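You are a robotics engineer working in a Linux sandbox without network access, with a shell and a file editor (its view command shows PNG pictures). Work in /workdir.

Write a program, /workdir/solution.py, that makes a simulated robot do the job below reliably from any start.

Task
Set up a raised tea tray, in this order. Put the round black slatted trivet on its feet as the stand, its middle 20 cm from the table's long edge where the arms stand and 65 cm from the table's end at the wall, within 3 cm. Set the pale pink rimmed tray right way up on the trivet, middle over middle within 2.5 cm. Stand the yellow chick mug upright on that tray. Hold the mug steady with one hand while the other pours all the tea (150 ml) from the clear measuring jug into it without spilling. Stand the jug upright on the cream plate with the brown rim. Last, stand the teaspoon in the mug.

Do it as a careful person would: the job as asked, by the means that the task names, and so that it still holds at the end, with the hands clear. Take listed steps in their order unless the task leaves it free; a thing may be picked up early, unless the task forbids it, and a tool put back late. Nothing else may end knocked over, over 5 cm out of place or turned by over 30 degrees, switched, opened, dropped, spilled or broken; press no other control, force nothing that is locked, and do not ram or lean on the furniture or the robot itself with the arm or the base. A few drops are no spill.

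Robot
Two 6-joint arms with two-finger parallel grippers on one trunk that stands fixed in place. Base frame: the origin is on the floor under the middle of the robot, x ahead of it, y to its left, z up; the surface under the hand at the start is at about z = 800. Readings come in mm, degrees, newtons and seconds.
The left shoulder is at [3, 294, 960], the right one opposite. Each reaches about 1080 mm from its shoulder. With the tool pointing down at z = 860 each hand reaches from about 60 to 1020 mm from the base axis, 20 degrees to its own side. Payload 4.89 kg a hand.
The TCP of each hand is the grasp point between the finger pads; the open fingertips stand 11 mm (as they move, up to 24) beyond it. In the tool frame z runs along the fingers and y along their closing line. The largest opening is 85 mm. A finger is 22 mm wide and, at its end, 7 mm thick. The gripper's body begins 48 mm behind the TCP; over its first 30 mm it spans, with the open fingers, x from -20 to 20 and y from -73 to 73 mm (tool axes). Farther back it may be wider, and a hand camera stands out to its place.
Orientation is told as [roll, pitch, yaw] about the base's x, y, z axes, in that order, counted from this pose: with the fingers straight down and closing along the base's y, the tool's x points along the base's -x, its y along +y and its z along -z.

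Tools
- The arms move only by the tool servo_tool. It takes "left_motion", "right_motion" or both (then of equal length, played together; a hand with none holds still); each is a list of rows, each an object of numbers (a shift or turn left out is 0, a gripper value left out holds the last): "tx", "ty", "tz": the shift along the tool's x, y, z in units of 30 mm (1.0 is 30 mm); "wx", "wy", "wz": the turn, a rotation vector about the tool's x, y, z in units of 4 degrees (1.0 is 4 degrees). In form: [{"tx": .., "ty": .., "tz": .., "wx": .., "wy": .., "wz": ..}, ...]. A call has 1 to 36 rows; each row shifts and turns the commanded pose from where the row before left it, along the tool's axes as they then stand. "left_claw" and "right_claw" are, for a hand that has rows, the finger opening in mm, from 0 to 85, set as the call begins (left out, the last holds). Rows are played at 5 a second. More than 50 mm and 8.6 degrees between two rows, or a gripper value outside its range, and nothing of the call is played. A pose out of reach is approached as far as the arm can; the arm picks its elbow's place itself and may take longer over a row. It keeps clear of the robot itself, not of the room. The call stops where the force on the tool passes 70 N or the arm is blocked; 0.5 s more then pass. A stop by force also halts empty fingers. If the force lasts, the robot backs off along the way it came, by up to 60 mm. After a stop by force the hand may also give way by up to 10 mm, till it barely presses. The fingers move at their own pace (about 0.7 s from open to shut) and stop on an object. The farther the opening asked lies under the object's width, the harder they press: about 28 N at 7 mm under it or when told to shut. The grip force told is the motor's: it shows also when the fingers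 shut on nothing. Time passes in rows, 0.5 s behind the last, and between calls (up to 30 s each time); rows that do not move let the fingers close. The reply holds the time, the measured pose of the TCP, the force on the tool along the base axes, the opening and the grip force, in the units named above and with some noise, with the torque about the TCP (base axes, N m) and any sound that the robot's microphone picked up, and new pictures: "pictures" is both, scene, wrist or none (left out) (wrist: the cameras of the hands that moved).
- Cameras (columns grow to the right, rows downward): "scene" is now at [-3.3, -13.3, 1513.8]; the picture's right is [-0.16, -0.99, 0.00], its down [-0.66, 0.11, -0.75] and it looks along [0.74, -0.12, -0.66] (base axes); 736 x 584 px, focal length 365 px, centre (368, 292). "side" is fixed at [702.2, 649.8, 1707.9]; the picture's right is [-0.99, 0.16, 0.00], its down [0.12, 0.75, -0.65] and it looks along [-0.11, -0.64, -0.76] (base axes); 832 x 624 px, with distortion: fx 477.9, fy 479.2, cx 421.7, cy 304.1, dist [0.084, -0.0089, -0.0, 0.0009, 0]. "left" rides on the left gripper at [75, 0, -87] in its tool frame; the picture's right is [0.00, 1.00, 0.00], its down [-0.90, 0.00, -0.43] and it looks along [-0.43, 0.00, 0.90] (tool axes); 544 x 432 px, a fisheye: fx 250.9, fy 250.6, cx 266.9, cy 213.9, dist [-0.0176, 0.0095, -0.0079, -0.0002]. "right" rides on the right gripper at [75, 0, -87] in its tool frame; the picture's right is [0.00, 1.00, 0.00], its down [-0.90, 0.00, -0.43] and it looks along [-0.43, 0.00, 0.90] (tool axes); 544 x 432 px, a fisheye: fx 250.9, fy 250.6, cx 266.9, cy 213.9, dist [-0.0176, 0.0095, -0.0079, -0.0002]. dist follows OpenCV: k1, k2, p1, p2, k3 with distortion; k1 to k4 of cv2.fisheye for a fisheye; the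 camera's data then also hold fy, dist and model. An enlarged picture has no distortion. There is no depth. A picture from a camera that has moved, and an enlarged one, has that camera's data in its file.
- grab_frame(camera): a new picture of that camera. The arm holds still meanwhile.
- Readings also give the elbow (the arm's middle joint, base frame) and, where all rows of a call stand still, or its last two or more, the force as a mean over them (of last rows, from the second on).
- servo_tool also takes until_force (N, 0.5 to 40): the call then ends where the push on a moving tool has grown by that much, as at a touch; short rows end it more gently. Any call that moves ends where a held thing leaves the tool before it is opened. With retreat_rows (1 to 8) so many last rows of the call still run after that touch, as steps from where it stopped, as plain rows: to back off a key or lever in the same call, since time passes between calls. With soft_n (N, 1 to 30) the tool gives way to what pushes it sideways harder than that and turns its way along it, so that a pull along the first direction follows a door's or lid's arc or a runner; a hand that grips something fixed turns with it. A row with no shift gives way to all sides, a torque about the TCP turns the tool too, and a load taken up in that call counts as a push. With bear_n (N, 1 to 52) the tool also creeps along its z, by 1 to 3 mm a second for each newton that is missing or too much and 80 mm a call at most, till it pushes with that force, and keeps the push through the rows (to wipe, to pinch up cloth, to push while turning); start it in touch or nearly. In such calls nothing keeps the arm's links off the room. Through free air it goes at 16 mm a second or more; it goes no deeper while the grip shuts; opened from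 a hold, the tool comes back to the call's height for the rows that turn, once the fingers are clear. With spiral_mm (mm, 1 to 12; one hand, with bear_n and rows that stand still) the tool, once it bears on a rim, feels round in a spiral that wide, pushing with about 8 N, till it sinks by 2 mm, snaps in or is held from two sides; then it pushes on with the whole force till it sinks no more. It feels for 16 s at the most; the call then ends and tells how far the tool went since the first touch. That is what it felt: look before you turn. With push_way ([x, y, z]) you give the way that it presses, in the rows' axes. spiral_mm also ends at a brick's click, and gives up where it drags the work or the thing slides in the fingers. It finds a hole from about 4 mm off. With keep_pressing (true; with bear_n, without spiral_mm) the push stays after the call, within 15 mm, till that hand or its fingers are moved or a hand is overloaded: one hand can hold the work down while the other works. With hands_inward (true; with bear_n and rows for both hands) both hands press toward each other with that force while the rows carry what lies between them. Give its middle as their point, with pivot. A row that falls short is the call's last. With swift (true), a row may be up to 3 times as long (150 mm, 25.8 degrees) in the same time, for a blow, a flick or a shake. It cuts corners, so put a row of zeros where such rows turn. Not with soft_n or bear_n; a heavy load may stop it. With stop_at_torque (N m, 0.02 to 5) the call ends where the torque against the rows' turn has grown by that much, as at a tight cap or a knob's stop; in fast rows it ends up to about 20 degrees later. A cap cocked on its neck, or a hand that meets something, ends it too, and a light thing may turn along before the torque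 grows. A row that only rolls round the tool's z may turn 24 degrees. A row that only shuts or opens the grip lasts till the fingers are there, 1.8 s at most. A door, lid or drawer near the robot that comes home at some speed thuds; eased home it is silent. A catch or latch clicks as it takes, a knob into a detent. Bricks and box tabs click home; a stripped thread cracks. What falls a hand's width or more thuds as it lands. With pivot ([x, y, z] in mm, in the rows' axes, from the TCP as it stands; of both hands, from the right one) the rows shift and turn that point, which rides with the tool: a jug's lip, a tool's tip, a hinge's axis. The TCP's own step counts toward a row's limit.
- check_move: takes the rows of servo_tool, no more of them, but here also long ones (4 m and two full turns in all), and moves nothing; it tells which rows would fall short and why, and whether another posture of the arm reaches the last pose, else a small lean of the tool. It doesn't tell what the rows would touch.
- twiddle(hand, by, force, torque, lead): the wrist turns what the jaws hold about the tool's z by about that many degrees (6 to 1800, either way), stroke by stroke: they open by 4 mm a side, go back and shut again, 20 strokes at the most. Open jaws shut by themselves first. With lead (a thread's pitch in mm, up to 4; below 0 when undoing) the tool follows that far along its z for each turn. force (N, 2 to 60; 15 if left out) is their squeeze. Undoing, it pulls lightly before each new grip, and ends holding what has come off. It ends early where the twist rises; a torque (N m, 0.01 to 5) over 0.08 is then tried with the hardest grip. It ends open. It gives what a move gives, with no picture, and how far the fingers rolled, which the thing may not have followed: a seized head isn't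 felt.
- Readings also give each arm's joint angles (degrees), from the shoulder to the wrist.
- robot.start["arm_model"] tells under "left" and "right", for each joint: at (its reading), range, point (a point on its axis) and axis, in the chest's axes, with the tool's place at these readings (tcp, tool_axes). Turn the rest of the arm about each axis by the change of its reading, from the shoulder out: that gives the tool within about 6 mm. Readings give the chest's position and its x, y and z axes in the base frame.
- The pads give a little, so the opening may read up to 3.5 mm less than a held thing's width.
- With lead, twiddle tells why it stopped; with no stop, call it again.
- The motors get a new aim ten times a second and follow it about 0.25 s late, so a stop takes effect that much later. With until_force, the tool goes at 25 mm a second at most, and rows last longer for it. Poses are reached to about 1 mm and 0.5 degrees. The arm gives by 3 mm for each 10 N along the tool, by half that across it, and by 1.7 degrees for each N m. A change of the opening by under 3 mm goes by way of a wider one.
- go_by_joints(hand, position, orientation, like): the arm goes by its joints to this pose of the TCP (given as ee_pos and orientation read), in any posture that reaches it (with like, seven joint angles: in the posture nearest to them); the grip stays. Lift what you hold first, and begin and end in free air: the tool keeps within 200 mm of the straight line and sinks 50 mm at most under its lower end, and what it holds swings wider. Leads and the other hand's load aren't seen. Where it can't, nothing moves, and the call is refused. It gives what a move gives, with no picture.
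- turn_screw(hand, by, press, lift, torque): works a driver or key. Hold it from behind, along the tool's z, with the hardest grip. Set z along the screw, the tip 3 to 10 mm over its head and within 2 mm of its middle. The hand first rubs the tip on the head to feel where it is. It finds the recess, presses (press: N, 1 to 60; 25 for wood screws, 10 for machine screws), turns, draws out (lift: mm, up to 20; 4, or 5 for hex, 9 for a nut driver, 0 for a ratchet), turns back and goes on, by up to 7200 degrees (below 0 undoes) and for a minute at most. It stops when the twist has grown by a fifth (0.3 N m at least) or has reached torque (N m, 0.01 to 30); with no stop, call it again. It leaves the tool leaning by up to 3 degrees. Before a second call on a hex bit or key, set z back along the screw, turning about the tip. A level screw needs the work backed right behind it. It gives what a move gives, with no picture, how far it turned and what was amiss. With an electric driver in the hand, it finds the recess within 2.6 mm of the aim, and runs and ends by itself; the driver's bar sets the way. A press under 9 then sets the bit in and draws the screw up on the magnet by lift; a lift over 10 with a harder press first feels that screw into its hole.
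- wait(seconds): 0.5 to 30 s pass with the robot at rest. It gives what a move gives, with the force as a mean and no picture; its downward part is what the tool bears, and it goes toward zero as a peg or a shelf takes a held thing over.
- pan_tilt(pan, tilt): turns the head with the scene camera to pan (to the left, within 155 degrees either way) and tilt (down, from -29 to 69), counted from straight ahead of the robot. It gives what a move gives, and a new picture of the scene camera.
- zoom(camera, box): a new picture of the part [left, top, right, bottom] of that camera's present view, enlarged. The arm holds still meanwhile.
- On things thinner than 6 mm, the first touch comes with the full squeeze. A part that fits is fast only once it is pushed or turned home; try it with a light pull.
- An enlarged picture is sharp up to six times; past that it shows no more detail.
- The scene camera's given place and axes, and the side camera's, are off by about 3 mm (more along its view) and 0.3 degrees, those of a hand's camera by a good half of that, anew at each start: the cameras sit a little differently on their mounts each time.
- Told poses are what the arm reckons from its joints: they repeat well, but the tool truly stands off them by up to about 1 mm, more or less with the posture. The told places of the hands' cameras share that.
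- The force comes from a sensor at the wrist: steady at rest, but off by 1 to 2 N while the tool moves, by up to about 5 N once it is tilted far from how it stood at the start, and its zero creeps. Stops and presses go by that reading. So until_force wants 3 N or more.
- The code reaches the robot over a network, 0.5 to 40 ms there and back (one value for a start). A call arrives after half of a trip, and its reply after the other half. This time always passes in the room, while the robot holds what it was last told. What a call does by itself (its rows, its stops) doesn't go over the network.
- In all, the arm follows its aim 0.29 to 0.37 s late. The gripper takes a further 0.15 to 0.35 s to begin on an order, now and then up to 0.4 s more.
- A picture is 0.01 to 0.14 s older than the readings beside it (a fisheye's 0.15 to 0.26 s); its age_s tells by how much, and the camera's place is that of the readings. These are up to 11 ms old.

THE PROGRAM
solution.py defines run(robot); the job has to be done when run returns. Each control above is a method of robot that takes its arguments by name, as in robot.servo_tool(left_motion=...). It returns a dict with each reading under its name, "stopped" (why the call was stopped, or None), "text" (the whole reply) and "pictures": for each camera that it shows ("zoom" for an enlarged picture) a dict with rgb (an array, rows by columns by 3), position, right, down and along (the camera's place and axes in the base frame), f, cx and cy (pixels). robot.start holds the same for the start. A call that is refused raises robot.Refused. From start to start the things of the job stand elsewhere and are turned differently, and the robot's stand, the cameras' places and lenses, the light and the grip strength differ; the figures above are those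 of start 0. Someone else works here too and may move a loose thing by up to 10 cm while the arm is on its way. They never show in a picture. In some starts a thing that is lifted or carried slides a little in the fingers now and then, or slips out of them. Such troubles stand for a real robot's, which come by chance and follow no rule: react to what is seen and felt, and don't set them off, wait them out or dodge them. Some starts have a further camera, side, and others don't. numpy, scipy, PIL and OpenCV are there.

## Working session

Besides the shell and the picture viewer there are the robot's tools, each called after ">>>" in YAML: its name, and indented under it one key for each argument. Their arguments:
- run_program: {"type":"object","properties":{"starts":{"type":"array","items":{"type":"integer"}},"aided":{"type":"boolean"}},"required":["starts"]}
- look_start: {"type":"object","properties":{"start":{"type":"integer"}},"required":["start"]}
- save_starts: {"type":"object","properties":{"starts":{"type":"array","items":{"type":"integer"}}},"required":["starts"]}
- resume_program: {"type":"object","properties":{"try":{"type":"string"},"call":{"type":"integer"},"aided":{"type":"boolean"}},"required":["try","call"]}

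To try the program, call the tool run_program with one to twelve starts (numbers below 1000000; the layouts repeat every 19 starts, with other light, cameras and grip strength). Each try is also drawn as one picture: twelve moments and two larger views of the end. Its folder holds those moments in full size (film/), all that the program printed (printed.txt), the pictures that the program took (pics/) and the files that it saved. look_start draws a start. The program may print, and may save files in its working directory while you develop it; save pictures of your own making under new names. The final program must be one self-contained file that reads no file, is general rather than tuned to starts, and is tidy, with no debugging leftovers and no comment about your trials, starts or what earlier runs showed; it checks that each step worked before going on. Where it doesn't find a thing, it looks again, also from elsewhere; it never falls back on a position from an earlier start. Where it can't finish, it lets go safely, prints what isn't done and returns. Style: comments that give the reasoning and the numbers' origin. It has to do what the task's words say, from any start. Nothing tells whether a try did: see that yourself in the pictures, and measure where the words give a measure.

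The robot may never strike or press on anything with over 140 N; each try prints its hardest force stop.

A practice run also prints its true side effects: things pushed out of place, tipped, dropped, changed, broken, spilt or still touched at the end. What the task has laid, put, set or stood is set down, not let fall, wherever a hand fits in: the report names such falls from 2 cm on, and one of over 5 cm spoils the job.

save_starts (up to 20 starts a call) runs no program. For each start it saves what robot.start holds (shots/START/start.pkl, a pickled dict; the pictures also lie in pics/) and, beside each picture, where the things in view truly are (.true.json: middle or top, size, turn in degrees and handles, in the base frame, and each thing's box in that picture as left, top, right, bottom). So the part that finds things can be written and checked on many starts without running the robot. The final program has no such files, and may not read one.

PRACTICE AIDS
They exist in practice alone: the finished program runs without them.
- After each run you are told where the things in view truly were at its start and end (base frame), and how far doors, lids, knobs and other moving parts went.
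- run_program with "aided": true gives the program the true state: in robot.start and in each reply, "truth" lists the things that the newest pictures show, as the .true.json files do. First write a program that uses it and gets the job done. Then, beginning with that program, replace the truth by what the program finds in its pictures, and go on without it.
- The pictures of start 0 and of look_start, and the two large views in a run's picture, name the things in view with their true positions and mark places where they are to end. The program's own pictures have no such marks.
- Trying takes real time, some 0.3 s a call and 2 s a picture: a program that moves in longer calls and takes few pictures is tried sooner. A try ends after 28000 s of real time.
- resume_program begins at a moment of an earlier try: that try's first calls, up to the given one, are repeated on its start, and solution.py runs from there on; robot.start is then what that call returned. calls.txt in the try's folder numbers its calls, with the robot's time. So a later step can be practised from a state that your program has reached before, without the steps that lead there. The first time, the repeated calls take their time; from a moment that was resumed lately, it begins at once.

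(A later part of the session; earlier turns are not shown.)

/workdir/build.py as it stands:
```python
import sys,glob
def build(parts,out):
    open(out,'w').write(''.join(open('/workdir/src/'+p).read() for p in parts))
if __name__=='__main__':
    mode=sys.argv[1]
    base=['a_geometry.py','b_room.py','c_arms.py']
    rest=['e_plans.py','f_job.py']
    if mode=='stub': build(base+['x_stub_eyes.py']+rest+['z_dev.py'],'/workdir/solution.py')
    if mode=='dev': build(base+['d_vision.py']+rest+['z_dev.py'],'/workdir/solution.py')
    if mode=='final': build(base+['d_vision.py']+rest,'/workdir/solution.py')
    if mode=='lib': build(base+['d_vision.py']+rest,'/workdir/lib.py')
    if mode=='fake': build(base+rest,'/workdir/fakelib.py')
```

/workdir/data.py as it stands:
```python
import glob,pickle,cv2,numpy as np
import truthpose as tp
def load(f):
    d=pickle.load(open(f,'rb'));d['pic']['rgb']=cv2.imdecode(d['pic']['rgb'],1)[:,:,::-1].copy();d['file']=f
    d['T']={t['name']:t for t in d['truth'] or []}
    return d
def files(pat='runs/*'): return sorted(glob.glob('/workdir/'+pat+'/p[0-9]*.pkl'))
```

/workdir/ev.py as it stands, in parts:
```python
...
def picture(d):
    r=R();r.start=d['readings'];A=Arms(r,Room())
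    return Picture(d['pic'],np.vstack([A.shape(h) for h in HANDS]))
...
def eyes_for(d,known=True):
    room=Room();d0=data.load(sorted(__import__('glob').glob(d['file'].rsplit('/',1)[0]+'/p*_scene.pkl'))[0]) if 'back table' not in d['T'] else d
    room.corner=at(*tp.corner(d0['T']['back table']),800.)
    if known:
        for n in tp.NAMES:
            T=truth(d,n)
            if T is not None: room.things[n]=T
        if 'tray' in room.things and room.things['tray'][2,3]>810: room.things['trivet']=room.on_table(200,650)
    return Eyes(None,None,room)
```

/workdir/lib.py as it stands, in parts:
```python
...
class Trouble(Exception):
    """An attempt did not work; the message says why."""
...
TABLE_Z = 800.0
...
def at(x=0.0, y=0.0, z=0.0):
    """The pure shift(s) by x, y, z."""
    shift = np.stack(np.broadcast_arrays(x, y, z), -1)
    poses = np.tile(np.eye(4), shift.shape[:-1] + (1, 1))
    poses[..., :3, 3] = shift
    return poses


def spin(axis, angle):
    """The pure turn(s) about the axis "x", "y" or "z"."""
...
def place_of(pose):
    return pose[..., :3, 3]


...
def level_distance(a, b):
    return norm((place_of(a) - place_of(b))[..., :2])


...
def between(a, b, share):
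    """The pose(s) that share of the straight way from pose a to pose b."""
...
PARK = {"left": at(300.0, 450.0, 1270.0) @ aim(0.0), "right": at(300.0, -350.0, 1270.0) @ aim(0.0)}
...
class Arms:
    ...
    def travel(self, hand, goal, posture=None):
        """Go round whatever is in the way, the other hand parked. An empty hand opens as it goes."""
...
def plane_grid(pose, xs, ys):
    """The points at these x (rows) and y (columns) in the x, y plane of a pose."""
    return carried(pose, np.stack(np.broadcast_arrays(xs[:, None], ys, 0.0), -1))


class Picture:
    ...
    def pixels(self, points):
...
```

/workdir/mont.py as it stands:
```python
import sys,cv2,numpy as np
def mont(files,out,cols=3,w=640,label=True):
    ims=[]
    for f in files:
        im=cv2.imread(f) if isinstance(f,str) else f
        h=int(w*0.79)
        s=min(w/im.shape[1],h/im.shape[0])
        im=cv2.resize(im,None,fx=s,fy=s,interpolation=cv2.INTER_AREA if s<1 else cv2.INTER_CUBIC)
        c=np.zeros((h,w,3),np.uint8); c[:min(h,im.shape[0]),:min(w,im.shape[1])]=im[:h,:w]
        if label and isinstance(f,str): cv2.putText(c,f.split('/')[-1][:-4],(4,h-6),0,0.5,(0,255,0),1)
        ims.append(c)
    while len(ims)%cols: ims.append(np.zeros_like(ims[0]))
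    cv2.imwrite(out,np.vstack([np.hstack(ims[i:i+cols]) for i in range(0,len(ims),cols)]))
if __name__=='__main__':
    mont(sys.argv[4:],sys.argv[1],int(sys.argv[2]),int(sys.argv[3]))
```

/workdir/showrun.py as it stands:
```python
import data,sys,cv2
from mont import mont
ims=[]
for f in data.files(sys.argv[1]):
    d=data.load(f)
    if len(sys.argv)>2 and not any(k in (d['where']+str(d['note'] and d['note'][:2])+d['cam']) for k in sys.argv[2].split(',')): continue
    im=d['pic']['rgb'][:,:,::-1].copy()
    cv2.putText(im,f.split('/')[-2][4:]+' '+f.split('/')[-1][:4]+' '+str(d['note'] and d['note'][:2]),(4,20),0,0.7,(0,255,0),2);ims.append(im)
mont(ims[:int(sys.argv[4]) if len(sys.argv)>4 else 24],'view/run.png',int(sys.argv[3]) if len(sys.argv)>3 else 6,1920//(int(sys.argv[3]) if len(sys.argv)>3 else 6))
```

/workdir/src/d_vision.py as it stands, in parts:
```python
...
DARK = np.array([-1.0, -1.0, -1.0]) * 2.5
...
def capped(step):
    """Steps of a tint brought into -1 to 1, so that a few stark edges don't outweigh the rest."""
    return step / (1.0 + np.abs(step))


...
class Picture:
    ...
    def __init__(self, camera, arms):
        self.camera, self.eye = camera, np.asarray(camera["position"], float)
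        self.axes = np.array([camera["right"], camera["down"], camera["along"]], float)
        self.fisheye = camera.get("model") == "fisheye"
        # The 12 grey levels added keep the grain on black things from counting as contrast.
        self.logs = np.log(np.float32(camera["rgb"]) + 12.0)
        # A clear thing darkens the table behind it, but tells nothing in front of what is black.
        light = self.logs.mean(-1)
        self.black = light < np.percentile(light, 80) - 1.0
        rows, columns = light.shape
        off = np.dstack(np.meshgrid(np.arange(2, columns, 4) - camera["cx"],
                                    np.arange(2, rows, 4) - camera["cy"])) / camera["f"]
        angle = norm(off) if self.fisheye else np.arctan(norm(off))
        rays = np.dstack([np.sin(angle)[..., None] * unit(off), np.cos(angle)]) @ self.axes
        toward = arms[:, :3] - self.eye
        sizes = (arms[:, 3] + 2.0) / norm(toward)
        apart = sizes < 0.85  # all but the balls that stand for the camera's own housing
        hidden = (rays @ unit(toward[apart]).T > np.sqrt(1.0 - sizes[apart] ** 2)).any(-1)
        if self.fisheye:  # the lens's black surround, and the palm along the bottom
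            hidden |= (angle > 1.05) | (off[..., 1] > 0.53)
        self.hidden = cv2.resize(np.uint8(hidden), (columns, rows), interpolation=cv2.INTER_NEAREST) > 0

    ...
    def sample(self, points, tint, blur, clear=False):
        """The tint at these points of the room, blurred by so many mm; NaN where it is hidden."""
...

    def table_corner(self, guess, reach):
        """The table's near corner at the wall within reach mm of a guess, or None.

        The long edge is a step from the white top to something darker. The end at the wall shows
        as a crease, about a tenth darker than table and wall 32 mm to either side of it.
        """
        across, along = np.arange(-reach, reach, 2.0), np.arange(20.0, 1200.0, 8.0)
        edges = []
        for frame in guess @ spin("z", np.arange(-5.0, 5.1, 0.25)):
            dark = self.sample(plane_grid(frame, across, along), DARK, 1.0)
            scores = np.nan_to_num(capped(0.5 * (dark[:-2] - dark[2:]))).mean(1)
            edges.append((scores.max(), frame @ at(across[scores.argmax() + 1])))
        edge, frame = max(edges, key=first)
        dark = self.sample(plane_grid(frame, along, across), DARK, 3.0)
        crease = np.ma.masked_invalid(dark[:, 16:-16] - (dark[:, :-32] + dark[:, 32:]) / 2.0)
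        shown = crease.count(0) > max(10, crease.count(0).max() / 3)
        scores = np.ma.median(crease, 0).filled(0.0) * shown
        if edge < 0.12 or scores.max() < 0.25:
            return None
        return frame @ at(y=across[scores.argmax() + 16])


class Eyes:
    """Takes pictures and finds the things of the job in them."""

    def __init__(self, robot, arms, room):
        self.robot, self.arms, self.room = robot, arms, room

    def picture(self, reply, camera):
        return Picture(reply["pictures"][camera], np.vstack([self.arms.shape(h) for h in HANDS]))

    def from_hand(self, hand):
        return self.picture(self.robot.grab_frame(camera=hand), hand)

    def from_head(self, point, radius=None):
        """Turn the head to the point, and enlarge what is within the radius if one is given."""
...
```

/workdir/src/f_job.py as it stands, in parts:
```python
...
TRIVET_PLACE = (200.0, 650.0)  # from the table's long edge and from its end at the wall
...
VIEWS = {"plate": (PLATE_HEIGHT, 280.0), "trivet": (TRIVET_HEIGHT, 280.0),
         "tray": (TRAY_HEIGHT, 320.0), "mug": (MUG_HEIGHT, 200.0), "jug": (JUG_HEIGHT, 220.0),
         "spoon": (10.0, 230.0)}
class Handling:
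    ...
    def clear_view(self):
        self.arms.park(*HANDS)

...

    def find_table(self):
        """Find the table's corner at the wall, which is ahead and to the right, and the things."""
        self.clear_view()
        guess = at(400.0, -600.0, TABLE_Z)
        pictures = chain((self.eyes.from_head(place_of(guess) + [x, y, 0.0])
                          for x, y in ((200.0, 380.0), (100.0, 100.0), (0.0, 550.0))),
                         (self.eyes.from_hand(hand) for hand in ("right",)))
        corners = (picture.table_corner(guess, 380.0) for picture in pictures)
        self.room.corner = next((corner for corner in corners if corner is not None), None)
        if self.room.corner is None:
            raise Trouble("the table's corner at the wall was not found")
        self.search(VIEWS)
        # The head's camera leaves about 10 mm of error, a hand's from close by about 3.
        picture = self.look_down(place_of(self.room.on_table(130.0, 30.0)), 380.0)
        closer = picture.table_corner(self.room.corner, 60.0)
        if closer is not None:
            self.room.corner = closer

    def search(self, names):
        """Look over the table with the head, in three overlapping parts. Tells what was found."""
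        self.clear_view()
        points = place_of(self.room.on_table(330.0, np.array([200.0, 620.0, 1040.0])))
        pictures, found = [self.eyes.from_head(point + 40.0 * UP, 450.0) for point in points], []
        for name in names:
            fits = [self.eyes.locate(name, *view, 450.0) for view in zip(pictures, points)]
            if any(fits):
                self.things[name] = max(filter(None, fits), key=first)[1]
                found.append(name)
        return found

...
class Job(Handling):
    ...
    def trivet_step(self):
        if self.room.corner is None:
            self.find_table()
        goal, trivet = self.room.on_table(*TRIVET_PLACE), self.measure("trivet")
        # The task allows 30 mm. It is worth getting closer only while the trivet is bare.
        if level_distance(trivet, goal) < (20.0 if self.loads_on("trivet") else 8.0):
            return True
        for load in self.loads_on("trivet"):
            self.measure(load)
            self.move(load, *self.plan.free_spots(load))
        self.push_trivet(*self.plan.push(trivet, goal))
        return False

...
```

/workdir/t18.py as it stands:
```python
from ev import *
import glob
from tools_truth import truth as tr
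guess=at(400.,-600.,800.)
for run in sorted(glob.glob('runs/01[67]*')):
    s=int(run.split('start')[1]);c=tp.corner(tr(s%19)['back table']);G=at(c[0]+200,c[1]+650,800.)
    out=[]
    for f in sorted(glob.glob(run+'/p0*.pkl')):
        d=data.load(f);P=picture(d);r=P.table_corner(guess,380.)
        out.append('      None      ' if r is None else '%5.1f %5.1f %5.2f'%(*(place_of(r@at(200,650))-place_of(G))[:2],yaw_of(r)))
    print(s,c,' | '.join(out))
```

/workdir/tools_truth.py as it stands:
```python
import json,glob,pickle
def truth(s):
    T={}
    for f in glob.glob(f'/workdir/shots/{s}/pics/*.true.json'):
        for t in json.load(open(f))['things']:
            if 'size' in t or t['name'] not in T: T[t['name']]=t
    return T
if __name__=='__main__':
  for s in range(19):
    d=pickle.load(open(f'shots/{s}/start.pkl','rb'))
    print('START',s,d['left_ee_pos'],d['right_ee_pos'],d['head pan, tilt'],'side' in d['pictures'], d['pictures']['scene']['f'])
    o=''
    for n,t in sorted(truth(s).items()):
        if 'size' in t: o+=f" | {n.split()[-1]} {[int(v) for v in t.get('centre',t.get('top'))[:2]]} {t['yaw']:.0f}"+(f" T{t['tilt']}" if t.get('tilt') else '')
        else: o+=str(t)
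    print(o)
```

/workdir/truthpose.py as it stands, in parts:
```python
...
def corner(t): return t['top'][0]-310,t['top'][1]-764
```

View /workdir/view/run.png

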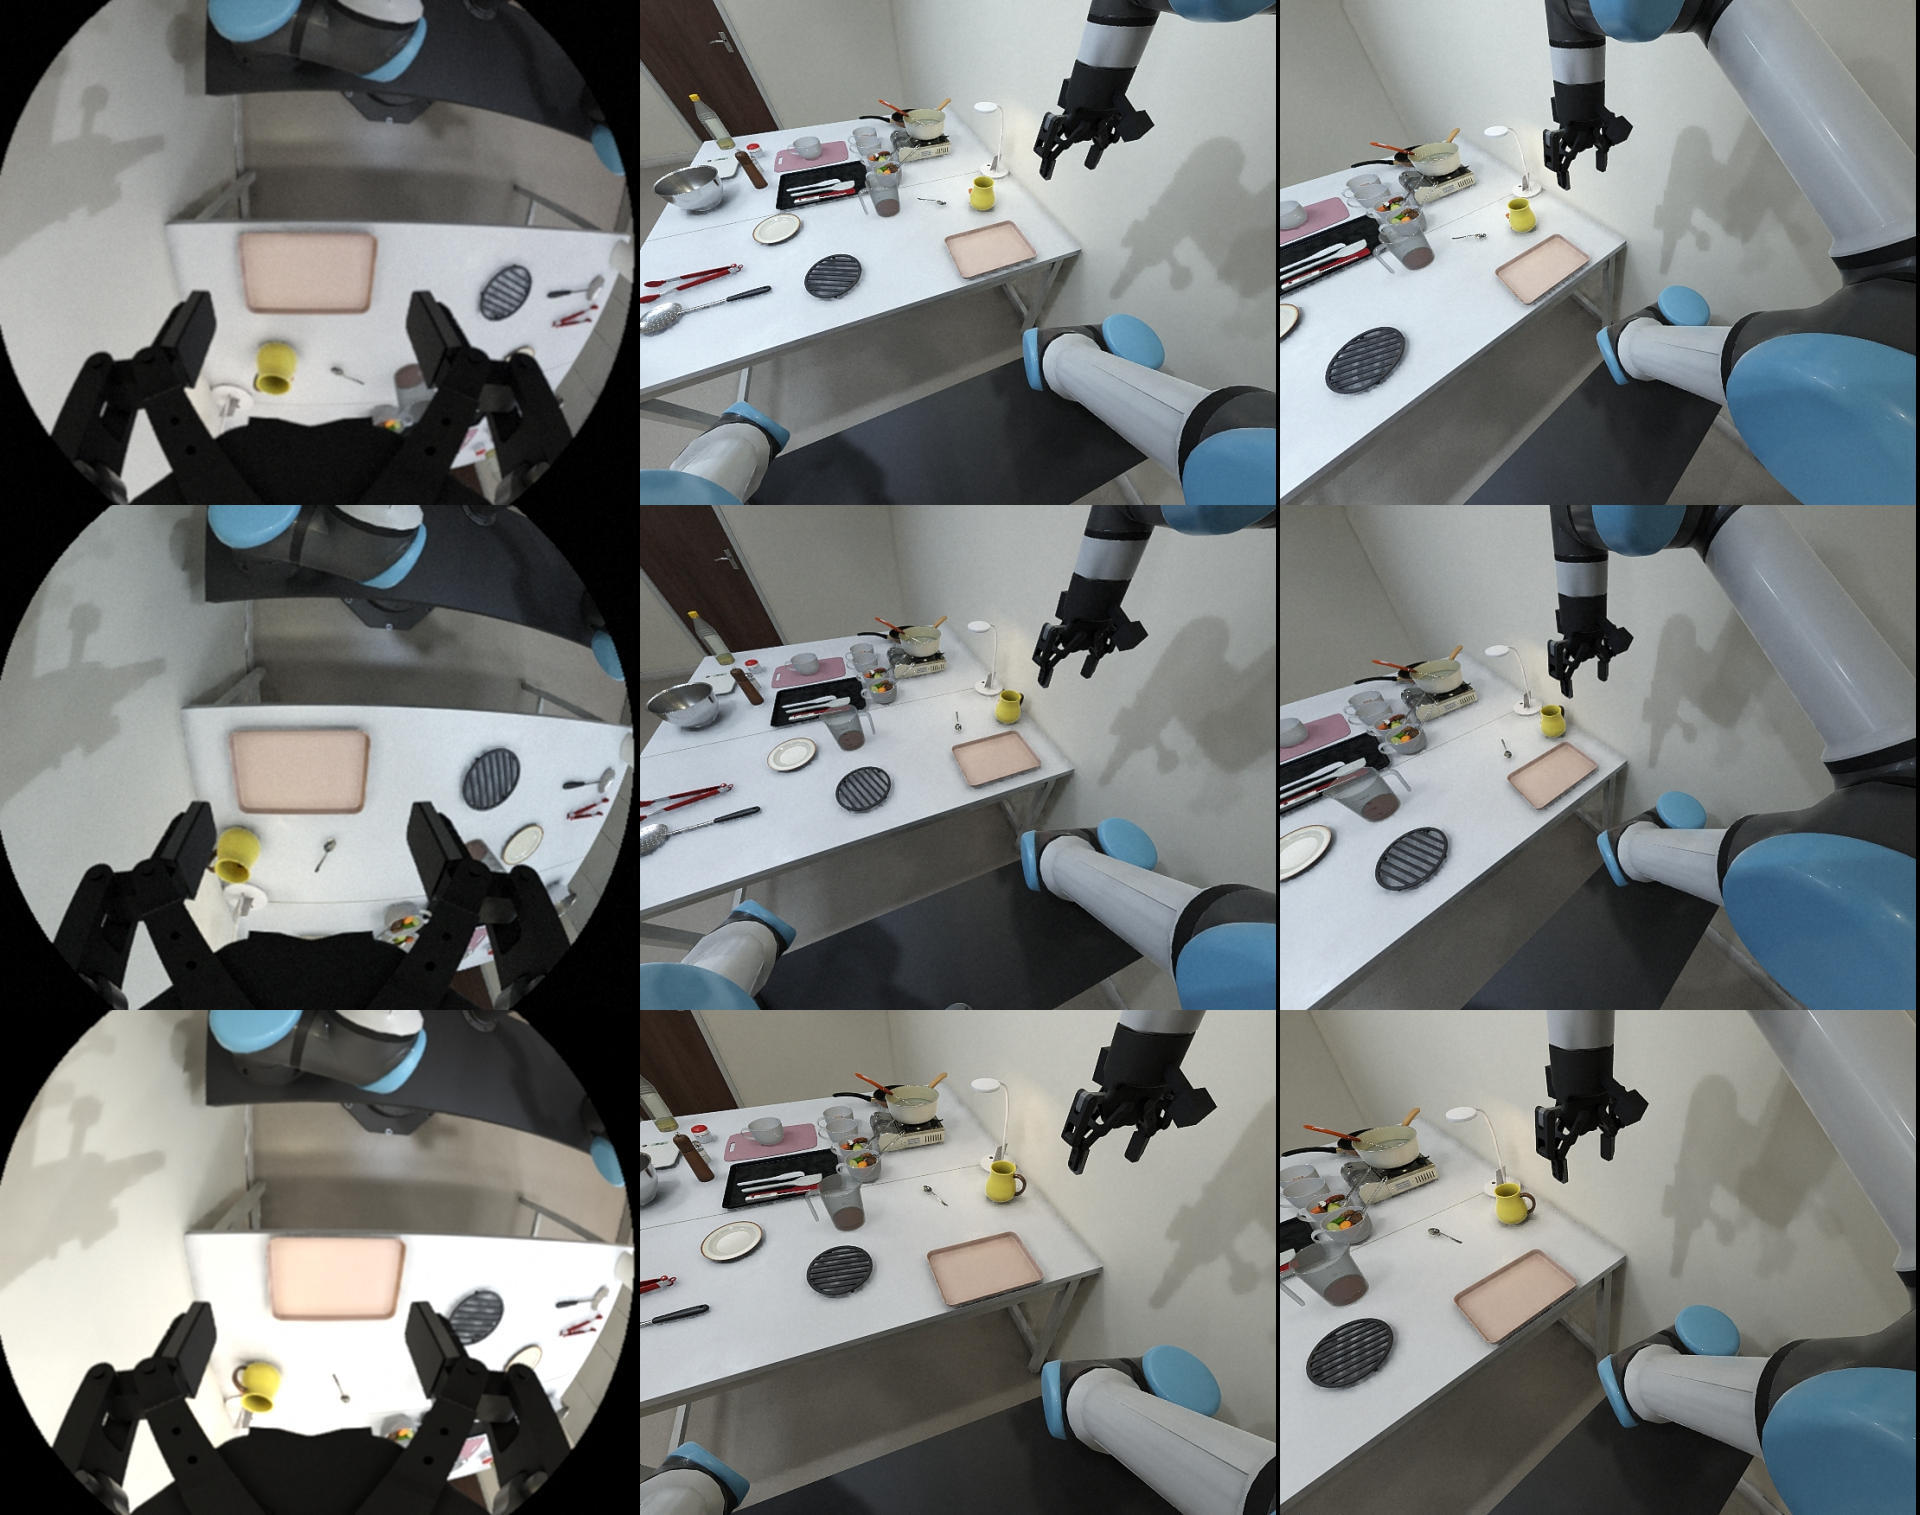

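```bash
cd /workdir; cat > t19.py <<'EOF'
from ev import *
import glob
from tools_truth import truth as tr
rows=[]
for run in sorted(glob.glob('runs/01[67]*')):
    s=int(run.split('start')[1]);c=tp.corner(tr(s%19)['back table']);C=at(*c,800.)
    ims=[]
    for f in sorted(glob.glob(run+'/p0*.pkl'))[:2]:
        d=data.load(f);P=picture(d)
        pts=plane_grid(C,np.arange(60,-60,-2.),np.arange(-300,600,2.));u,v=P.pixels(pts)
        im=cv2.remap(d['pic']['rgb'][:,:,::-1],u,v,cv2.INTER_LINEAR);im[:4,150]=(0,0,255);im[30,:5]=(0,0,255);cv2.putText(im,str(s),(3,15),0,.5,(0,255,0));ims.append(im)
    rows.append(np.hstack(ims))
im=np.hstack([np.vstack(rows[:12]),np.vstack(rows[12:])]);cv2.imwrite('view/run.png',im)
EOF
python t19.py
```

```text
(no output)
```

View /workdir/view/run.png

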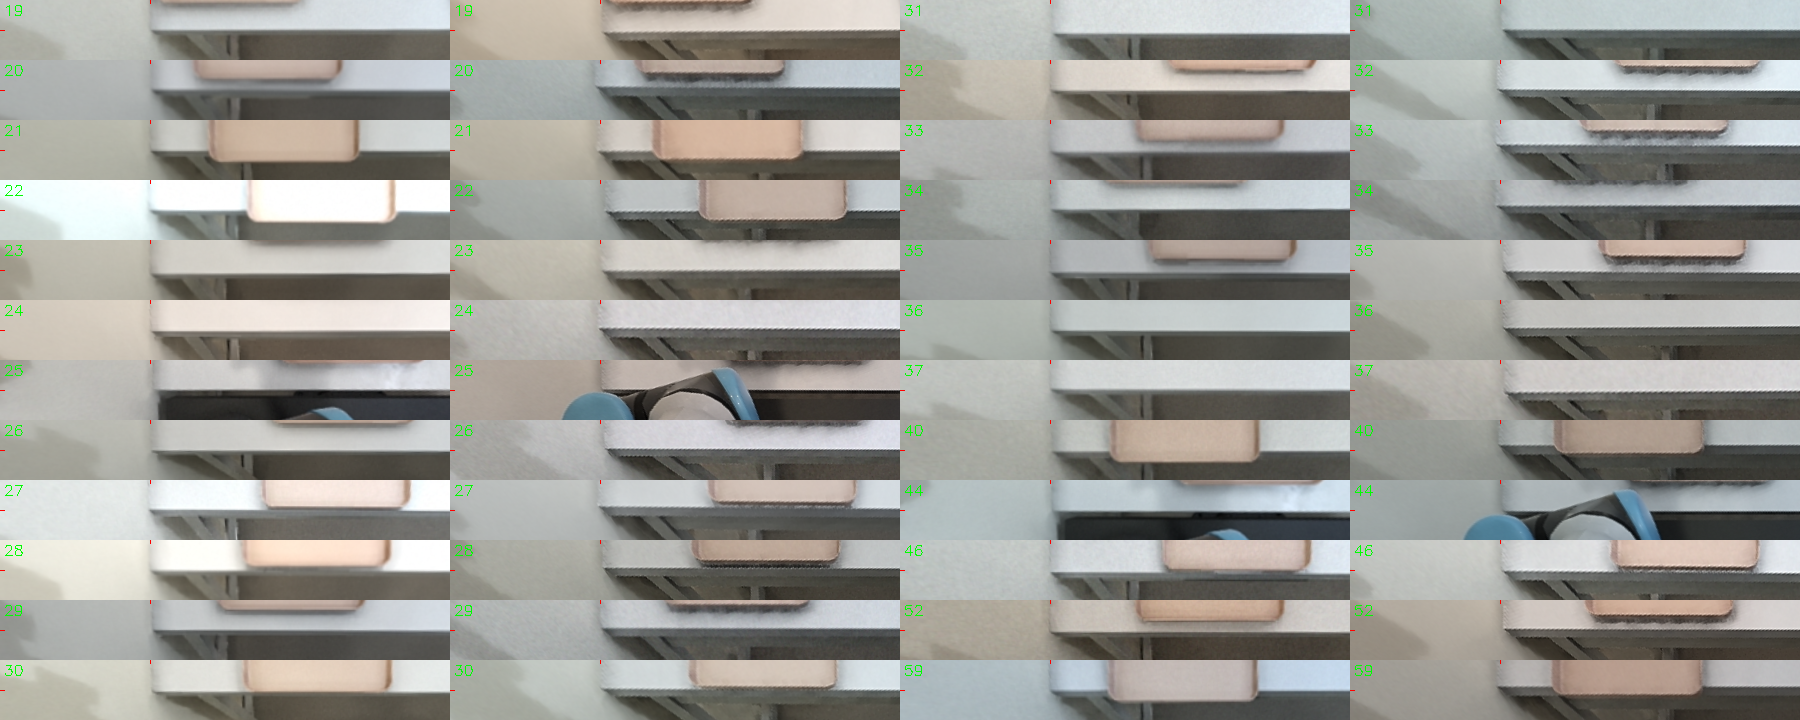

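```bash
cd /workdir; python - <<'EOF'
V='src/d_vision.py'
s=open(V).read()
i=s.index('    def table_corner('); j=s.index('\n\nclass Eyes')
s=s[:i]+'''    def table_corner(self, guess, reach):
        """The table's near corner at the wall within reach mm of a guess, or None.

        The long edge is a sharp step from the white top to something darker. Things may overhang
        and break it, but only at the wall does it end for good.
        """
        def steps(frame, across, along):
            dark = self.sample(plane_grid(frame, across, along), DARK, 1.0)
            white = dark[4:] < DARK.sum() * (self.white - 0.35)  # at most a third darker
            return capped(0.5 * (dark[:-4] - dark[4:])) * white

        across, edges = np.arange(-reach, reach, 2.0), []
        for frame in guess @ spin("z", np.arange(-5.0, 5.1, 0.25)):
            scores = np.nan_to_num(steps(frame, across, np.arange(0.0, 1000.0, 8.0))).mean(1)
            scores = uniform_filter1d(scores, 3)
            edges.append((scores.max(), frame @ at(across[scores.argmax() + 2])))
        edge, frame = max(edges, key=first)
        along = np.arange(-reach, reach, 2.0)
        profile = steps(frame, np.arange(-6.0, 7.0, 3.0), along)[0]
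        ahead = np.convolve(np.nan_to_num(profile), np.ones(15) / 15.0, "valid")  # over 30 mm
        start = np.argmax(ahead > 0.3)
        self.dbg = edge, ahead[:max(start - 20, 1)].max(), ahead[start + 12]
        if edge < 0.12 or start < 20 or np.isnan(profile[start - 20:start + 15]).any():
            return None
        return frame @ at(y=along[start + np.argmax(profile[start:] > 0.3)])
'''+s[j:]
s=s.replace('''        self.black = light < np.percentile(light, 80) - 1.0
''','''        self.white = np.percentile(light, 80)
        self.black = light < self.white - 1.0
''')
open(V,'w').write(s)
EOF
python build.py lib; sed -i "s/yaw_of(r)))$/yaw_of(r))+' %.2f %.2f %.2f'%P.dbg)/; s/'      None      '/'      None        %.2f %.2f %.2f'%P.dbg/" t18.py; python t18.py
```

```text
19 (430.0, -630.0)   2.7   3.0 -0.25 0.58 0.20 0.69 |   1.5   8.0 -0.50 0.63 0.10 0.68 |   3.5   6.0 -0.50 0.62 0.10 0.66
20 (480.0, -630.0)   0.0   6.0  0.00 0.63 0.03 0.70 |   5.3  -4.7  0.25 0.65 0.20 0.70 |   3.3  -4.8  0.25 0.61 0.20 0.72
21 (480.0, -680.0)  -2.0   4.0  0.00 0.51 0.05 0.71 |   0.0  -6.0  0.00 0.53 0.05 0.71 |  -1.5  -1.2 -0.25 0.51 0.06 0.71
22 (430.0, -630.0)  -2.7   3.0  0.25 0.43 0.25 0.69 |   0.8  13.0 -0.25 0.54 0.13 0.73 |   2.8  13.0 -0.25 0.54 0.15 0.74
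23 (430.0, -580.0)  -6.0   4.0  0.00 0.67 0.05 0.69 |   0.9   5.0 -0.25 0.70 0.18 0.71 |   2.9   3.0 -0.25 0.70 0.20 0.69
24 (480.0, -630.0)  -2.0   6.0  0.00 0.70 0.05 0.69 |   3.3  -0.8  0.25 0.73 0.22 0.73 |   1.3  -2.8  0.25 0.72 0.17 0.73
25 (180.0, -580.0)   2.0   8.0  0.00 0.62 0.04 0.75 |   1.1   5.9  0.25 0.51 0.06 0.74 |  -0.8 -18.1  0.25 0.37 0.04 0.45
26 (380.0, -680.0)  -2.0   4.0  0.00 0.71 0.10 0.70 |   1.5  14.8  0.25 0.76 0.16 0.73 |   3.5  14.8  0.25 0.62 0.15 0.73
27 (480.0, -630.0)   0.6  -1.5  0.50 0.50 0.04 0.61 |   2.6  -1.5  0.50 0.51 0.20 0.69 |  -1.4   0.5  0.50 0.45 0.18 0.69
28 (430.0, -630.0)  -2.0   4.0  0.00 0.49 0.22 0.70 |   4.0   8.0  0.00 0.54 0.14 0.70 |   3.3   5.0  0.25 0.45 0.17 0.72
29 (430.0, -580.0)  -1.0   7.0  0.25 0.67 0.05 0.71 |   4.0   4.0  0.00 0.70 0.21 0.72 |   3.1   1.0  0.25 0.63 0.17 0.71
30 (380.0, -680.0)  -4.5   8.8  0.25 0.62 0.12 0.68 |   2.5   6.4  0.75 0.53 0.06 0.34 |   2.5   6.4  0.75 0.49 0.09 0.39
31 (430.0, -630.0)  -6.0   6.0  0.00 0.63 0.24 0.69 |   0.0   6.0  0.00 0.66 0.13 0.71 |   0.0   2.0  0.00 0.60 0.16 0.72
32 (380.0, -630.0)  -2.0   4.0  0.00 0.70 0.07 0.70 |  -0.7  -1.2  0.25 0.75 0.22 0.72 |  -2.7  -1.2  0.25 0.63 0.20 0.74
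33 (430.0, -680.0)  -1.5   5.0 -0.25 0.64 0.05 0.69 |   9.5  -4.9  0.25 0.69 0.21 0.72 |   5.5  -5.0  0.25 0.68 0.22 0.73
34 (380.0, -630.0)   2.7   3.2 -0.25 0.72 0.07 0.70 |  10.7  -4.8 -0.25 0.75 0.21 0.71 |   8.0  -8.0  0.00 0.72 0.21 0.74
35 (480.0, -630.0)  -6.7   3.2  0.25 0.67 0.05 0.69 |  -4.8  11.2  0.25 0.72 0.21 0.71 |  -4.8  13.2  0.25 0.66 0.21 0.72
36 (430.0, -680.0)  -2.0   6.0  0.00 0.71 0.04 0.70 |   9.1   7.9 -0.50 0.76 0.22 0.73 |  10.5  -1.0 -0.25 0.66 0.20 0.73
37 (430.0, -680.0)   0.0   4.0  0.00 0.68 0.04 0.68 |  -1.5  13.0 -0.25 0.73 0.20 0.74 |   2.5  11.0 -0.25 0.74 0.23 0.73
40 (480.0, -680.0)  -1.5   6.8 -0.25 0.51 0.06 0.70 |  10.5   0.7 -0.25 0.54 0.06 0.72 |  10.0  -2.0  0.00 0.44 0.08 0.74
44 (180.0, -580.0)  -2.0   8.0  0.00 0.61 0.05 0.73 |  -2.0  10.0  0.00 0.50 0.06 0.79 |   2.0  -6.0  0.00 0.38 0.04 0.43
46 (480.0, -630.0)  -5.4   2.4  0.50 0.54 0.05 0.66 |  -5.5   8.4  0.50 0.53 0.26 0.71 |  -6.7   9.2  0.25 0.50 0.20 0.71
52 (430.0, -680.0)  -4.5   3.0  0.25 0.71 0.07 0.73 |   1.5   7.0  0.25 0.75 0.23 0.75 |   2.0   6.0  0.00 0.65 0.24 0.74
59 (480.0, -680.0)   0.0   2.0  0.00 0.51 0.06 0.69 |   8.0  -6.0  0.00 0.54 0.06 0.74 |   5.5  -6.7  0.25 0.45 0.06 0.73
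```

```bash
cd /workdir; python - <<'EOF'
def sub(f,a,b):
    s=open(f).read(); assert s.count(a)==1,(f,a,s.count(a)); open(f,'w').write(s.replace(a,b))
V='src/d_vision.py'
sub(V,'start = np.argmax(ahead > 0.3)','start = np.argmax(ahead > 0.45)  # the edge gives about 0.7, a shadow on the wall 0.25')
sub(V,'return frame @ at(y=along[start + np.argmax(profile[start:] > 0.3)])','''# The crease at the wall is shaded, so the step sets in 4 mm from it.
        return frame @ at(y=along[start + np.argmax(profile[start:] > 0.3)] - 4.0)''')
J='src/f_job.py'
s=open(J).read()
i=s.index('    def find_table('); j=s.index('    def search(')
s=s[:i]+'''    def table_views(self, corner):
        """Pictures of the table's corner from different places, taken as they are needed."""
        self.clear_view()
        yield self.eyes.from_hand("right")
        yield self.eyes.from_head(corner + [200.0, 380.0, 0.0])
        for shift in at(np.array([90.0, 0.0, 150.0]), np.array([40.0, 150.0, 120.0])):
            self.arms.travel("right", shift @ PARK["right"], 1)
            yield self.eyes.from_hand("right")

    def find_table(self):
        """Find the table's corner at the wall, somewhere ahead and to the right: two views must agree."""
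        guess, corners = at(400.0, -600.0, TABLE_Z), []
        for picture in self.table_views(place_of(guess)):
            corner = picture.table_corner(guess, 380.0)
            if corner is None:
                continue
            for earlier in corners:
                if level_distance(earlier @ at(*TRIVET_PLACE), corner @ at(*TRIVET_PLACE)) < 20.0:
                    return between(earlier, corner, 0.5)
            corners.append(corner)
        raise Trouble("the table's corner at the wall was not found")

'''+s[j:]
s=s.replace('''            self.find_table()
''','''            self.room.corner = self.find_table()
            self.search(VIEWS)
''')
open(J,'w').write(s)
EOF
python build.py lib; python t18.py | cut -c1-130; grep -B3 -A12 'left the tool' runs/015_start2/log.txt | cut -c1-220 | head -40
```

```text
19 (430.0, -630.0)   2.7  -1.0 -0.25 0.58 0.20 0.69 |   1.5   4.0 -0.50 0.63 0.10 0.68 |   3.4   2.0 -0.50 0.62 0.10 0.66
20 (480.0, -630.0)   0.0   2.0  0.00 0.63 0.03 0.71 |   5.3  -8.7  0.25 0.65 0.20 0.70 |   3.3  -8.8  0.25 0.61 0.20 0.72
21 (480.0, -680.0)  -2.0   0.0  0.00 0.51 0.05 0.72 |   0.0 -10.0  0.00 0.53 0.05 0.70 |  -1.5  -5.2 -0.25 0.51 0.06 0.70
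22 (430.0, -630.0)  -2.7  -1.0  0.25 0.43 0.25 0.69 |   0.7   9.0 -0.25 0.54 0.13 0.72 |   2.7   9.0 -0.25 0.54 0.15 0.73
23 (430.0, -580.0)  -6.0   0.0  0.00 0.67 0.05 0.69 |   0.9   1.0 -0.25 0.70 0.18 0.70 |   2.9  -1.0 -0.25 0.70 0.20 0.68
24 (480.0, -630.0)  -2.0   2.0  0.00 0.70 0.05 0.69 |   3.3  -4.8  0.25 0.73 0.22 0.71 |   1.3  -6.8  0.25 0.72 0.17 0.72
25 (180.0, -580.0)   2.0   4.0  0.00 0.62 0.04 0.77 |   1.1   1.9  0.25 0.51 0.06 0.75 |  -0.9  -0.1  0.25 0.37 0.18 0.56
26 (380.0, -680.0)  -2.0   0.0  0.00 0.71 0.10 0.72 |   1.5  10.8  0.25 0.76 0.16 0.72 |   3.5  10.8  0.25 0.62 0.15 0.73
27 (480.0, -630.0)   0.6  -5.5  0.50 0.50 0.04 0.60 |   2.6  -5.5  0.50 0.51 0.20 0.68 |  -1.4  -3.5  0.50 0.45 0.18 0.69
28 (430.0, -630.0)  -2.0   0.0  0.00 0.49 0.22 0.71 |   4.0   4.0  0.00 0.54 0.14 0.70 |   3.3   1.0  0.25 0.45 0.17 0.71
29 (430.0, -580.0)  -0.9   3.0  0.25 0.67 0.05 0.71 |   4.0   0.0  0.00 0.70 0.21 0.70 |   3.1  -3.0  0.25 0.63 0.17 0.70
30 (380.0, -680.0)  -4.5   4.8  0.25 0.62 0.12 0.69 |   0.7 142.4  0.75 0.53 0.39 0.44 |   1.0 122.4  0.75 0.49 0.41 0.48
31 (430.0, -630.0)  -6.0   2.0  0.00 0.63 0.24 0.70 |   0.0   2.0  0.00 0.66 0.13 0.70 |   0.0  -2.0  0.00 0.60 0.16 0.71
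32 (380.0, -630.0)  -2.0   0.0  0.00 0.70 0.07 0.72 |  -0.7  -5.2  0.25 0.75 0.22 0.72 |  -2.7  -5.2  0.25 0.63 0.20 0.73
33 (430.0, -680.0)  -1.5   1.0 -0.25 0.64 0.05 0.69 |   9.6  -8.9  0.25 0.69 0.21 0.72 |   5.6  -9.0  0.25 0.68 0.22 0.72
34 (380.0, -630.0)   2.7  -0.8 -0.25 0.72 0.07 0.73 |  10.7  -8.8 -0.25 0.75 0.21 0.71 |   8.0 -12.0  0.00 0.72 0.21 0.74
35 (480.0, -630.0)  -6.7  -0.8  0.25 0.67 0.05 0.68 |  -4.7   7.2  0.25 0.72 0.21 0.70 |  -4.7   9.2  0.25 0.66 0.21 0.71
36 (430.0, -680.0)  -2.0   2.0  0.00 0.71 0.04 0.72 |   9.0   3.9 -0.50 0.76 0.22 0.72 |  10.5  -5.0 -0.25 0.66 0.20 0.72
37 (430.0, -680.0)   0.0   0.0  0.00 0.68 0.04 0.70 |  -1.5   9.0 -0.25 0.73 0.20 0.73 |   2.5   7.0 -0.25 0.74 0.23 0.73
40 (480.0, -680.0)  -1.5   2.8 -0.25 0.51 0.06 0.71 |  10.5  -3.3 -0.25 0.54 0.07 0.71 |  10.0  -6.0  0.00 0.44 0.08 0.73
44 (180.0, -580.0)  -2.0   4.0  0.00 0.61 0.05 0.76 |  -2.0   6.0  0.00 0.50 0.06 0.80 |   2.0  14.0  0.00 0.38 0.22 0.75
46 (480.0, -630.0)  -5.4  -1.6  0.50 0.54 0.05 0.65 |  -5.4   4.4  0.50 0.53 0.26 0.70 |  -6.7   5.2  0.25 0.50 0.20 0.70
52 (430.0, -680.0)  -4.5  -1.0  0.25 0.71 0.07 0.73 |   1.5   3.0  0.25 0.75 0.23 0.75 |   2.0   2.0  0.00 0.65 0.24 0.74
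59 (480.0, -680.0)   0.0  -2.0  0.00 0.51 0.06 0.69 |   8.0 -10.0  0.00 0.54 0.07 0.74 |   5.6 -10.7  0.25 0.45 0.06 0.73
      ## slid spoon 0.49 shift [2.5, 0.0, 4.4] turn [0.0, -1.9, 0.0] supposed at [758.1, -243.9, 817.8] yaw -27.9 err 1.1 mm 1.1 deg
148  342.0 spoon r n5 [730.9, -229.2, 868.9] [0.0, 40.1, 152.1] F[-1.2, -1.0, -1.3] M[0.06, -0.28, 0.17] gap 0.0 33.2
        teaspoon ([747.0, -243.0, 807.0], -24.0, 18, [796.0, 819.0])
149  342.8 spoon>travel r n25 [731.0, -229.2, 869.0] [-0.1, 40.0, 152.1] F[-1.2, -1.6, -1.3] M[0.11, -0.29, 0.23] gap 0.0 33.8 STOP stopped in row 1 (right hand): the held thing left the tool | stopped in row 1 (right ha
150  345.5 release>let_go>set_fingers r n8 [730.9, -229.3, 868.9] [0.0, 40.1, 152.1] F[-1.9, -1.4, -1.1] M[0.11, -0.34, 0.25] gap 28.1 0.1
151  347.6 release>let_go r n7 [690.9, -208.4, 922.2] [0.0, 40.1, 152.1] F[-2.0, -1.6, -1.8] M[0.1, -0.43, 0.26] gap 28.1 0.1
152  349.5 spoon>measure>look_down>travel r n6 [716.5, -219.6, 936.0] [0.1, 15.6, 150.1] F[0.0, -0.4, -0.4] M[0.04, -0.04, 0.03] gap 85.3 0.0
153  349.5 spoon>measure>look_down>from_hand
      ## locate spoon 0.67 at [748.7, -242.6, 800.0] yaw -25.2 err 1.8 mm -1.2 deg
154  352.0 spoon>take>close_on>travel r n6 [719.3, -228.9, 896.2] [-0.1, 40.0, 154.9] F[-1.5, -1.2, -1.4] M[0.08, -0.33, 0.2] gap 85.3 0.0
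155  355.3 spoon>take>close_on>set_fingers r n8 [719.5, -229.1, 896.3] [-0.1, 40.0, 154.9] F[-0.8, -1.0, -1.2] M[0.07, -0.22, 0.17] gap 28.1 0.0
156  355.3 spoon>take>close_on>reach_for>from_hand
      ## recheck spoon [0.6  0.26] True False known at [748.7, -242.6, 800.0] yaw -25.2 err 1.8 mm -1.2 deg
157  359.1 spoon>take>close_on>reach_for>feel r n11 [719.7, -228.9, 860.8] [-0.1, 40.0, 154.9] F[-1.0, -1.4, -0.5] M[0.12, -0.2, 0.21] gap 28.1 0.1
158  359.1 spoon>take>close_on>reach_for>from_hand
      ## recheck spoon [0.58 0.27] True False known at [748.7, -242.6, 800.0] yaw -25.2 err 1.8 mm -1.2 deg
```

```bash
cd /workdir; sed -i 's/profile = steps(frame, np.arange(-6.0, 7.0, 3.0), along)\[0\]/profile = steps(frame, np.arange(-8.0, 9.0, 4.0), along)[0]/; s/np.argmax(ahead > 0.45)/np.argmax(ahead > 0.42)/' src/d_vision.py; python build.py lib; python t18.py | awk '{print $1,$4,$5,$11,$12,$18,$19}' | tr '\n' ';'; echo; grep -v '##' runs/015_start2/log.txt | sed -n '/^14[3-8]/,/^150/p;/^16[2-9]/,$p' | cut -c1-170 | head -50; python showrun.py '015_start*' check_load,let_go,spoon 6 1 >/dev/null; python - <<'EOF'
import data,cv2,numpy as np
from mont import mont
ims=[]
for s in ('015_start2','015_start7','015_start12'):
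  for f in data.files('runs/'+s)[-6:]:
    d=data.load(f);im=d['pic']['rgb'][:,:,::-1].copy();cv2.putText(im,f[-14:-4],(4,20),0,.7,(0,255,0),2);ims.append(im)
mont([im for i,im in enumerate(ims) if i%6!=0],'view/run.png',5,384)
EOF
```

```text
19 2.7 -1.0 1.5 4.0 3.4 2.0;20 0.0 2.0 5.3 -8.7 3.3 -10.8;21 -2.0 0.0 0.0 -8.0 -1.5 -7.2;22 -2.7 -1.0 0.7 9.0 2.7 7.0;23 -6.0 0.0 0.9 1.0 2.9 1.0;24 -2.0 2.0 3.3 -2.8 1.3 -6.8;25 2.0 4.0 1.1 3.9 -0.9 -10.1;26 -2.0 2.0 1.5 8.8 3.5 12.8;27 0.6 -3.5 2.6 -3.5 -1.4 0.5;28 -2.0 0.0 4.0 4.0 3.3 1.0;29 -0.9 3.0 4.0 0.0 3.1 -1.0;30 -4.5 4.8 2.5 0.4 2.5 2.4;31 -6.0 2.0 0.0 4.0 0.0 -2.0;32 -2.0 0.0 -0.7 -7.2 -2.7 -5.2;33 -1.5 1.0 9.6 -8.9 5.5 -7.0;34 2.7 -2.8 10.7 -6.8 8.0 -12.0;35 -6.7 1.2 -4.7 7.2 -4.8 11.2;36 -2.0 2.0 9.0 3.9 10.5 -5.0;37 0.0 0.0 -1.5 9.0 2.5 9.0;40 -1.5 4.8 10.5 -5.3 10.0 -4.0;44 -2.0 4.0 -2.0 10.0 2.0 2.0;46 -5.4 -1.6 -5.4 4.4 -6.7 5.2;52 -4.5 -1.0 1.5 3.0 2.0 2.0;59 0.0 0.0 8.0 -10.0 5.6 -10.7;
143  334.1 spoon>take>close_on>feel r n7 [730.2, -229.0, 825.4] [0.0, 40.1, 152.1] F[-1.0, -1.1, 0.6] M[0.07, -0.2, 0.18] gap 27.5 0.2 STOP stopped in row 6 (right hand):
144  335.4 spoon>take>close_on r n3 [730.1, -229.0, 825.4] [0.0, 40.1, 152.1] F[-1.1, -1.4, -0.1] M[0.13, -0.21, 0.23] gap 27.5 0.0
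145  338.3 spoon>take>close_on>set_fingers r n8 [730.0, -229.1, 825.8] [0.0, 40.1, 152.1] F[-1.8, -1.6, -0.6] M[0.12, -0.32, 0.23] gap 7.5 42.0
        teaspoon ([757.0, -244.0, 807.0], -29.0, 1, [800.0, 814.0])
146  340.2 spoon>take r n6 [729.8, -228.9, 843.7] [0.0, 40.1, 152.1] F[-0.5, -1.8, -1.6] M[0.14, -0.21, 0.2] gap 7.5 42.4
        teaspoon ([757.0, -244.0, 825.0], -29.0, 1, [818.0, 832.0])
147  340.2 spoon>take>check_load>from_hand
148  342.0 spoon r n5 [730.9, -229.2, 868.9] [0.0, 40.1, 152.1] F[-1.2, -1.0, -1.3] M[0.06, -0.28, 0.17] gap 0.0 33.2
        teaspoon ([747.0, -243.0, 807.0], -24.0, 18, [796.0, 819.0])
149  342.8 spoon>travel r n25 [731.0, -229.2, 869.0] [-0.1, 40.0, 152.1] F[-1.2, -1.6, -1.3] M[0.11, -0.29, 0.23] gap 0.0 33.8 STOP stopped in row 1 (right hand): the hel
150  345.5 release>let_go>set_fingers r n8 [730.9, -229.3, 868.9] [0.0, 40.1, 152.1] F[-1.9, -1.4, -1.1] M[0.11, -0.34, 0.25] gap 28.1 0.1
162  366.0 spoon>take>close_on r n3 [720.1, -229.0, 825.3] [-0.1, 40.0, 154.9] F[0.0, -1.3, -1.0] M[0.08, -0.16, 0.16] gap 28.1 0.1
163  368.9 spoon>take>close_on>set_fingers r n8 [719.9, -229.2, 825.7] [-0.1, 40.0, 154.9] F[-0.4, -2.0, -1.1] M[0.16, -0.17, 0.21] gap 7.5 41.8
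        teaspoon ([748.0, -242.0, 807.0], -23.0, 18, [796.0, 819.0])
164  370.9 spoon>take r n6 [719.7, -229.0, 843.7] [-0.1, 40.0, 154.9] F[-1.3, -1.6, -2.5] M[0.09, -0.37, 0.21] gap 7.5 41.7
        teaspoon ([748.0, -242.0, 825.0], -23.0, 18, [813.0, 837.0])
165  370.9 spoon>take>check_load>from_hand
166  372.7 spoon r n5 [719.5, -229.3, 868.5] [-0.1, 40.0, 154.9] F[-1.4, -1.4, -1.2] M[0.11, -0.27, 0.2] gap 7.5 41.8
        teaspoon ([748.0, -242.0, 850.0], -23.0, 18, [838.0, 862.0])
167  378.4 spoon>travel r n25 [651.1, -20.2, 1067.0] [-0.1, -37.9, 105.2] F[1.2, 0.6, 0.0] M[-0.07, 0.24, 0.02] gap 2.9 36.8
        teaspoon ([651.0, -10.0, 1033.0], -40.0, 100, [962.0, 1104.0])
168  378.4 spoon>check_load>from_hand
169  383.8 spoon>feel r n21 [651.7, -20.7, 993.8] [-0.1, -37.9, 105.2] F[1.1, 0.5, 0.2] M[-0.07, 0.2, 0.02] gap 2.9 36.9
        teaspoon ([652.0, -10.0, 960.0], -40.0, 100, [889.0, 1031.0])
170  388.4 spoon>feel r n21 [651.7, -21.1, 928.2] [-0.1, -38.0, 105.2] F[1.1, 0.8, 0.9] M[0.03, 0.23, 0.04] gap 2.9 36.4 STOP stopped in row 20 (right hand): touch
        teaspoon ([652.0, -11.0, 895.0], -41.0, 100, [823.0, 966.0])
171  388.4 spoon>check_load>from_hand
172  391.4 spoon>let_go>set_fingers r n8 [652.2, -21.6, 928.5] [-0.1, -37.9, 105.2] F[1.1, 1.8, 0.4] M[-0.03, 0.25, 0.04] gap 28.1 0.1
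        chick mug ([652.0, -34.0, 878.0], -25.0, 0, [821.0, 936.0])
        teaspoon ([646.0, -3.0, 891.0], -45.0, 102, [822.0, 961.0])
173  393.5 spoon>let_go r n7 [662.4, -63.2, 983.5] [-0.1, -37.9, 105.2] F[1.5, 1.4, 0.0] M[-0.14, 0.28, 0.07] gap 28.1 0.0
        chick mug ([652.0, -34.0, 878.0], -25.0, 0, [821.0, 935.0])
174  393.5 spoon>from_hand
175  396.6 spoon>look_down>travel r n11 [649.8, 34.5, 1031.5] [0.1, 15.5, 89.8] F[0.1, -1.4, -1.0] M[0.15, -0.02, 0.04] gap 85.3 0.0
176  396.6 spoon>look_down>from_hand
177  401.1 clear_view>park>travel r n19 [299.0, -347.7, 1270.7] [0.1, 0.0, -0.2] F[0.9, -0.3, -0.1] M[0.06, 0.13, 0.0] gap 85.3 0.0Traceback (most recent call last):
  File "/workdir/showrun.py", line 9, in <module>
    mont(ims[:int(sys.argv[4]) if len(sys.argv)>4 else 24],'view/run.png',int(sys.argv[3]) if len(sys.argv)>3 else 6,1920//(int(sys.argv[3]) if len(sys.argv)>3 else 6))
    ~~~~^^^^^^^^^^^^^^^^^^^^^^^^^^^^^^^^^^^^^^^^^^^^^^^^^^^^^^^^^^^^^^^^^^^^^^^^^^^^^^^^^^^^^^^^^^^^^^^^^^^^^^^^^^^^^^^^^^^^^^^^^^^^^^^^^^^^^^^^^^^^^^^^^^^^^^^^^^^^^^^^
  File "/workdir/mont.py", line 13, in mont
    cv2.imwrite(out,np.vstack([np.hstack(ims[i:i+cols]) for i in range(0,len(ims),cols)]))
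                    ~~~~~~~~~^^^^^^^^^^^^^^^^^^^^^^^^^^^^^^^^^^^^^^^^^^^^^^^^^^^^^^^^^^^^
    return _nx.concatenate(arrs, 0, dtype=dtype, casting=casting)
           ~~~~~~~~~~~~~~~^^^^^^^^^^^^^^^^^^^^^^^^^^^^^^^^^^^^^^^
ValueError: need at least one array to concatenate
```

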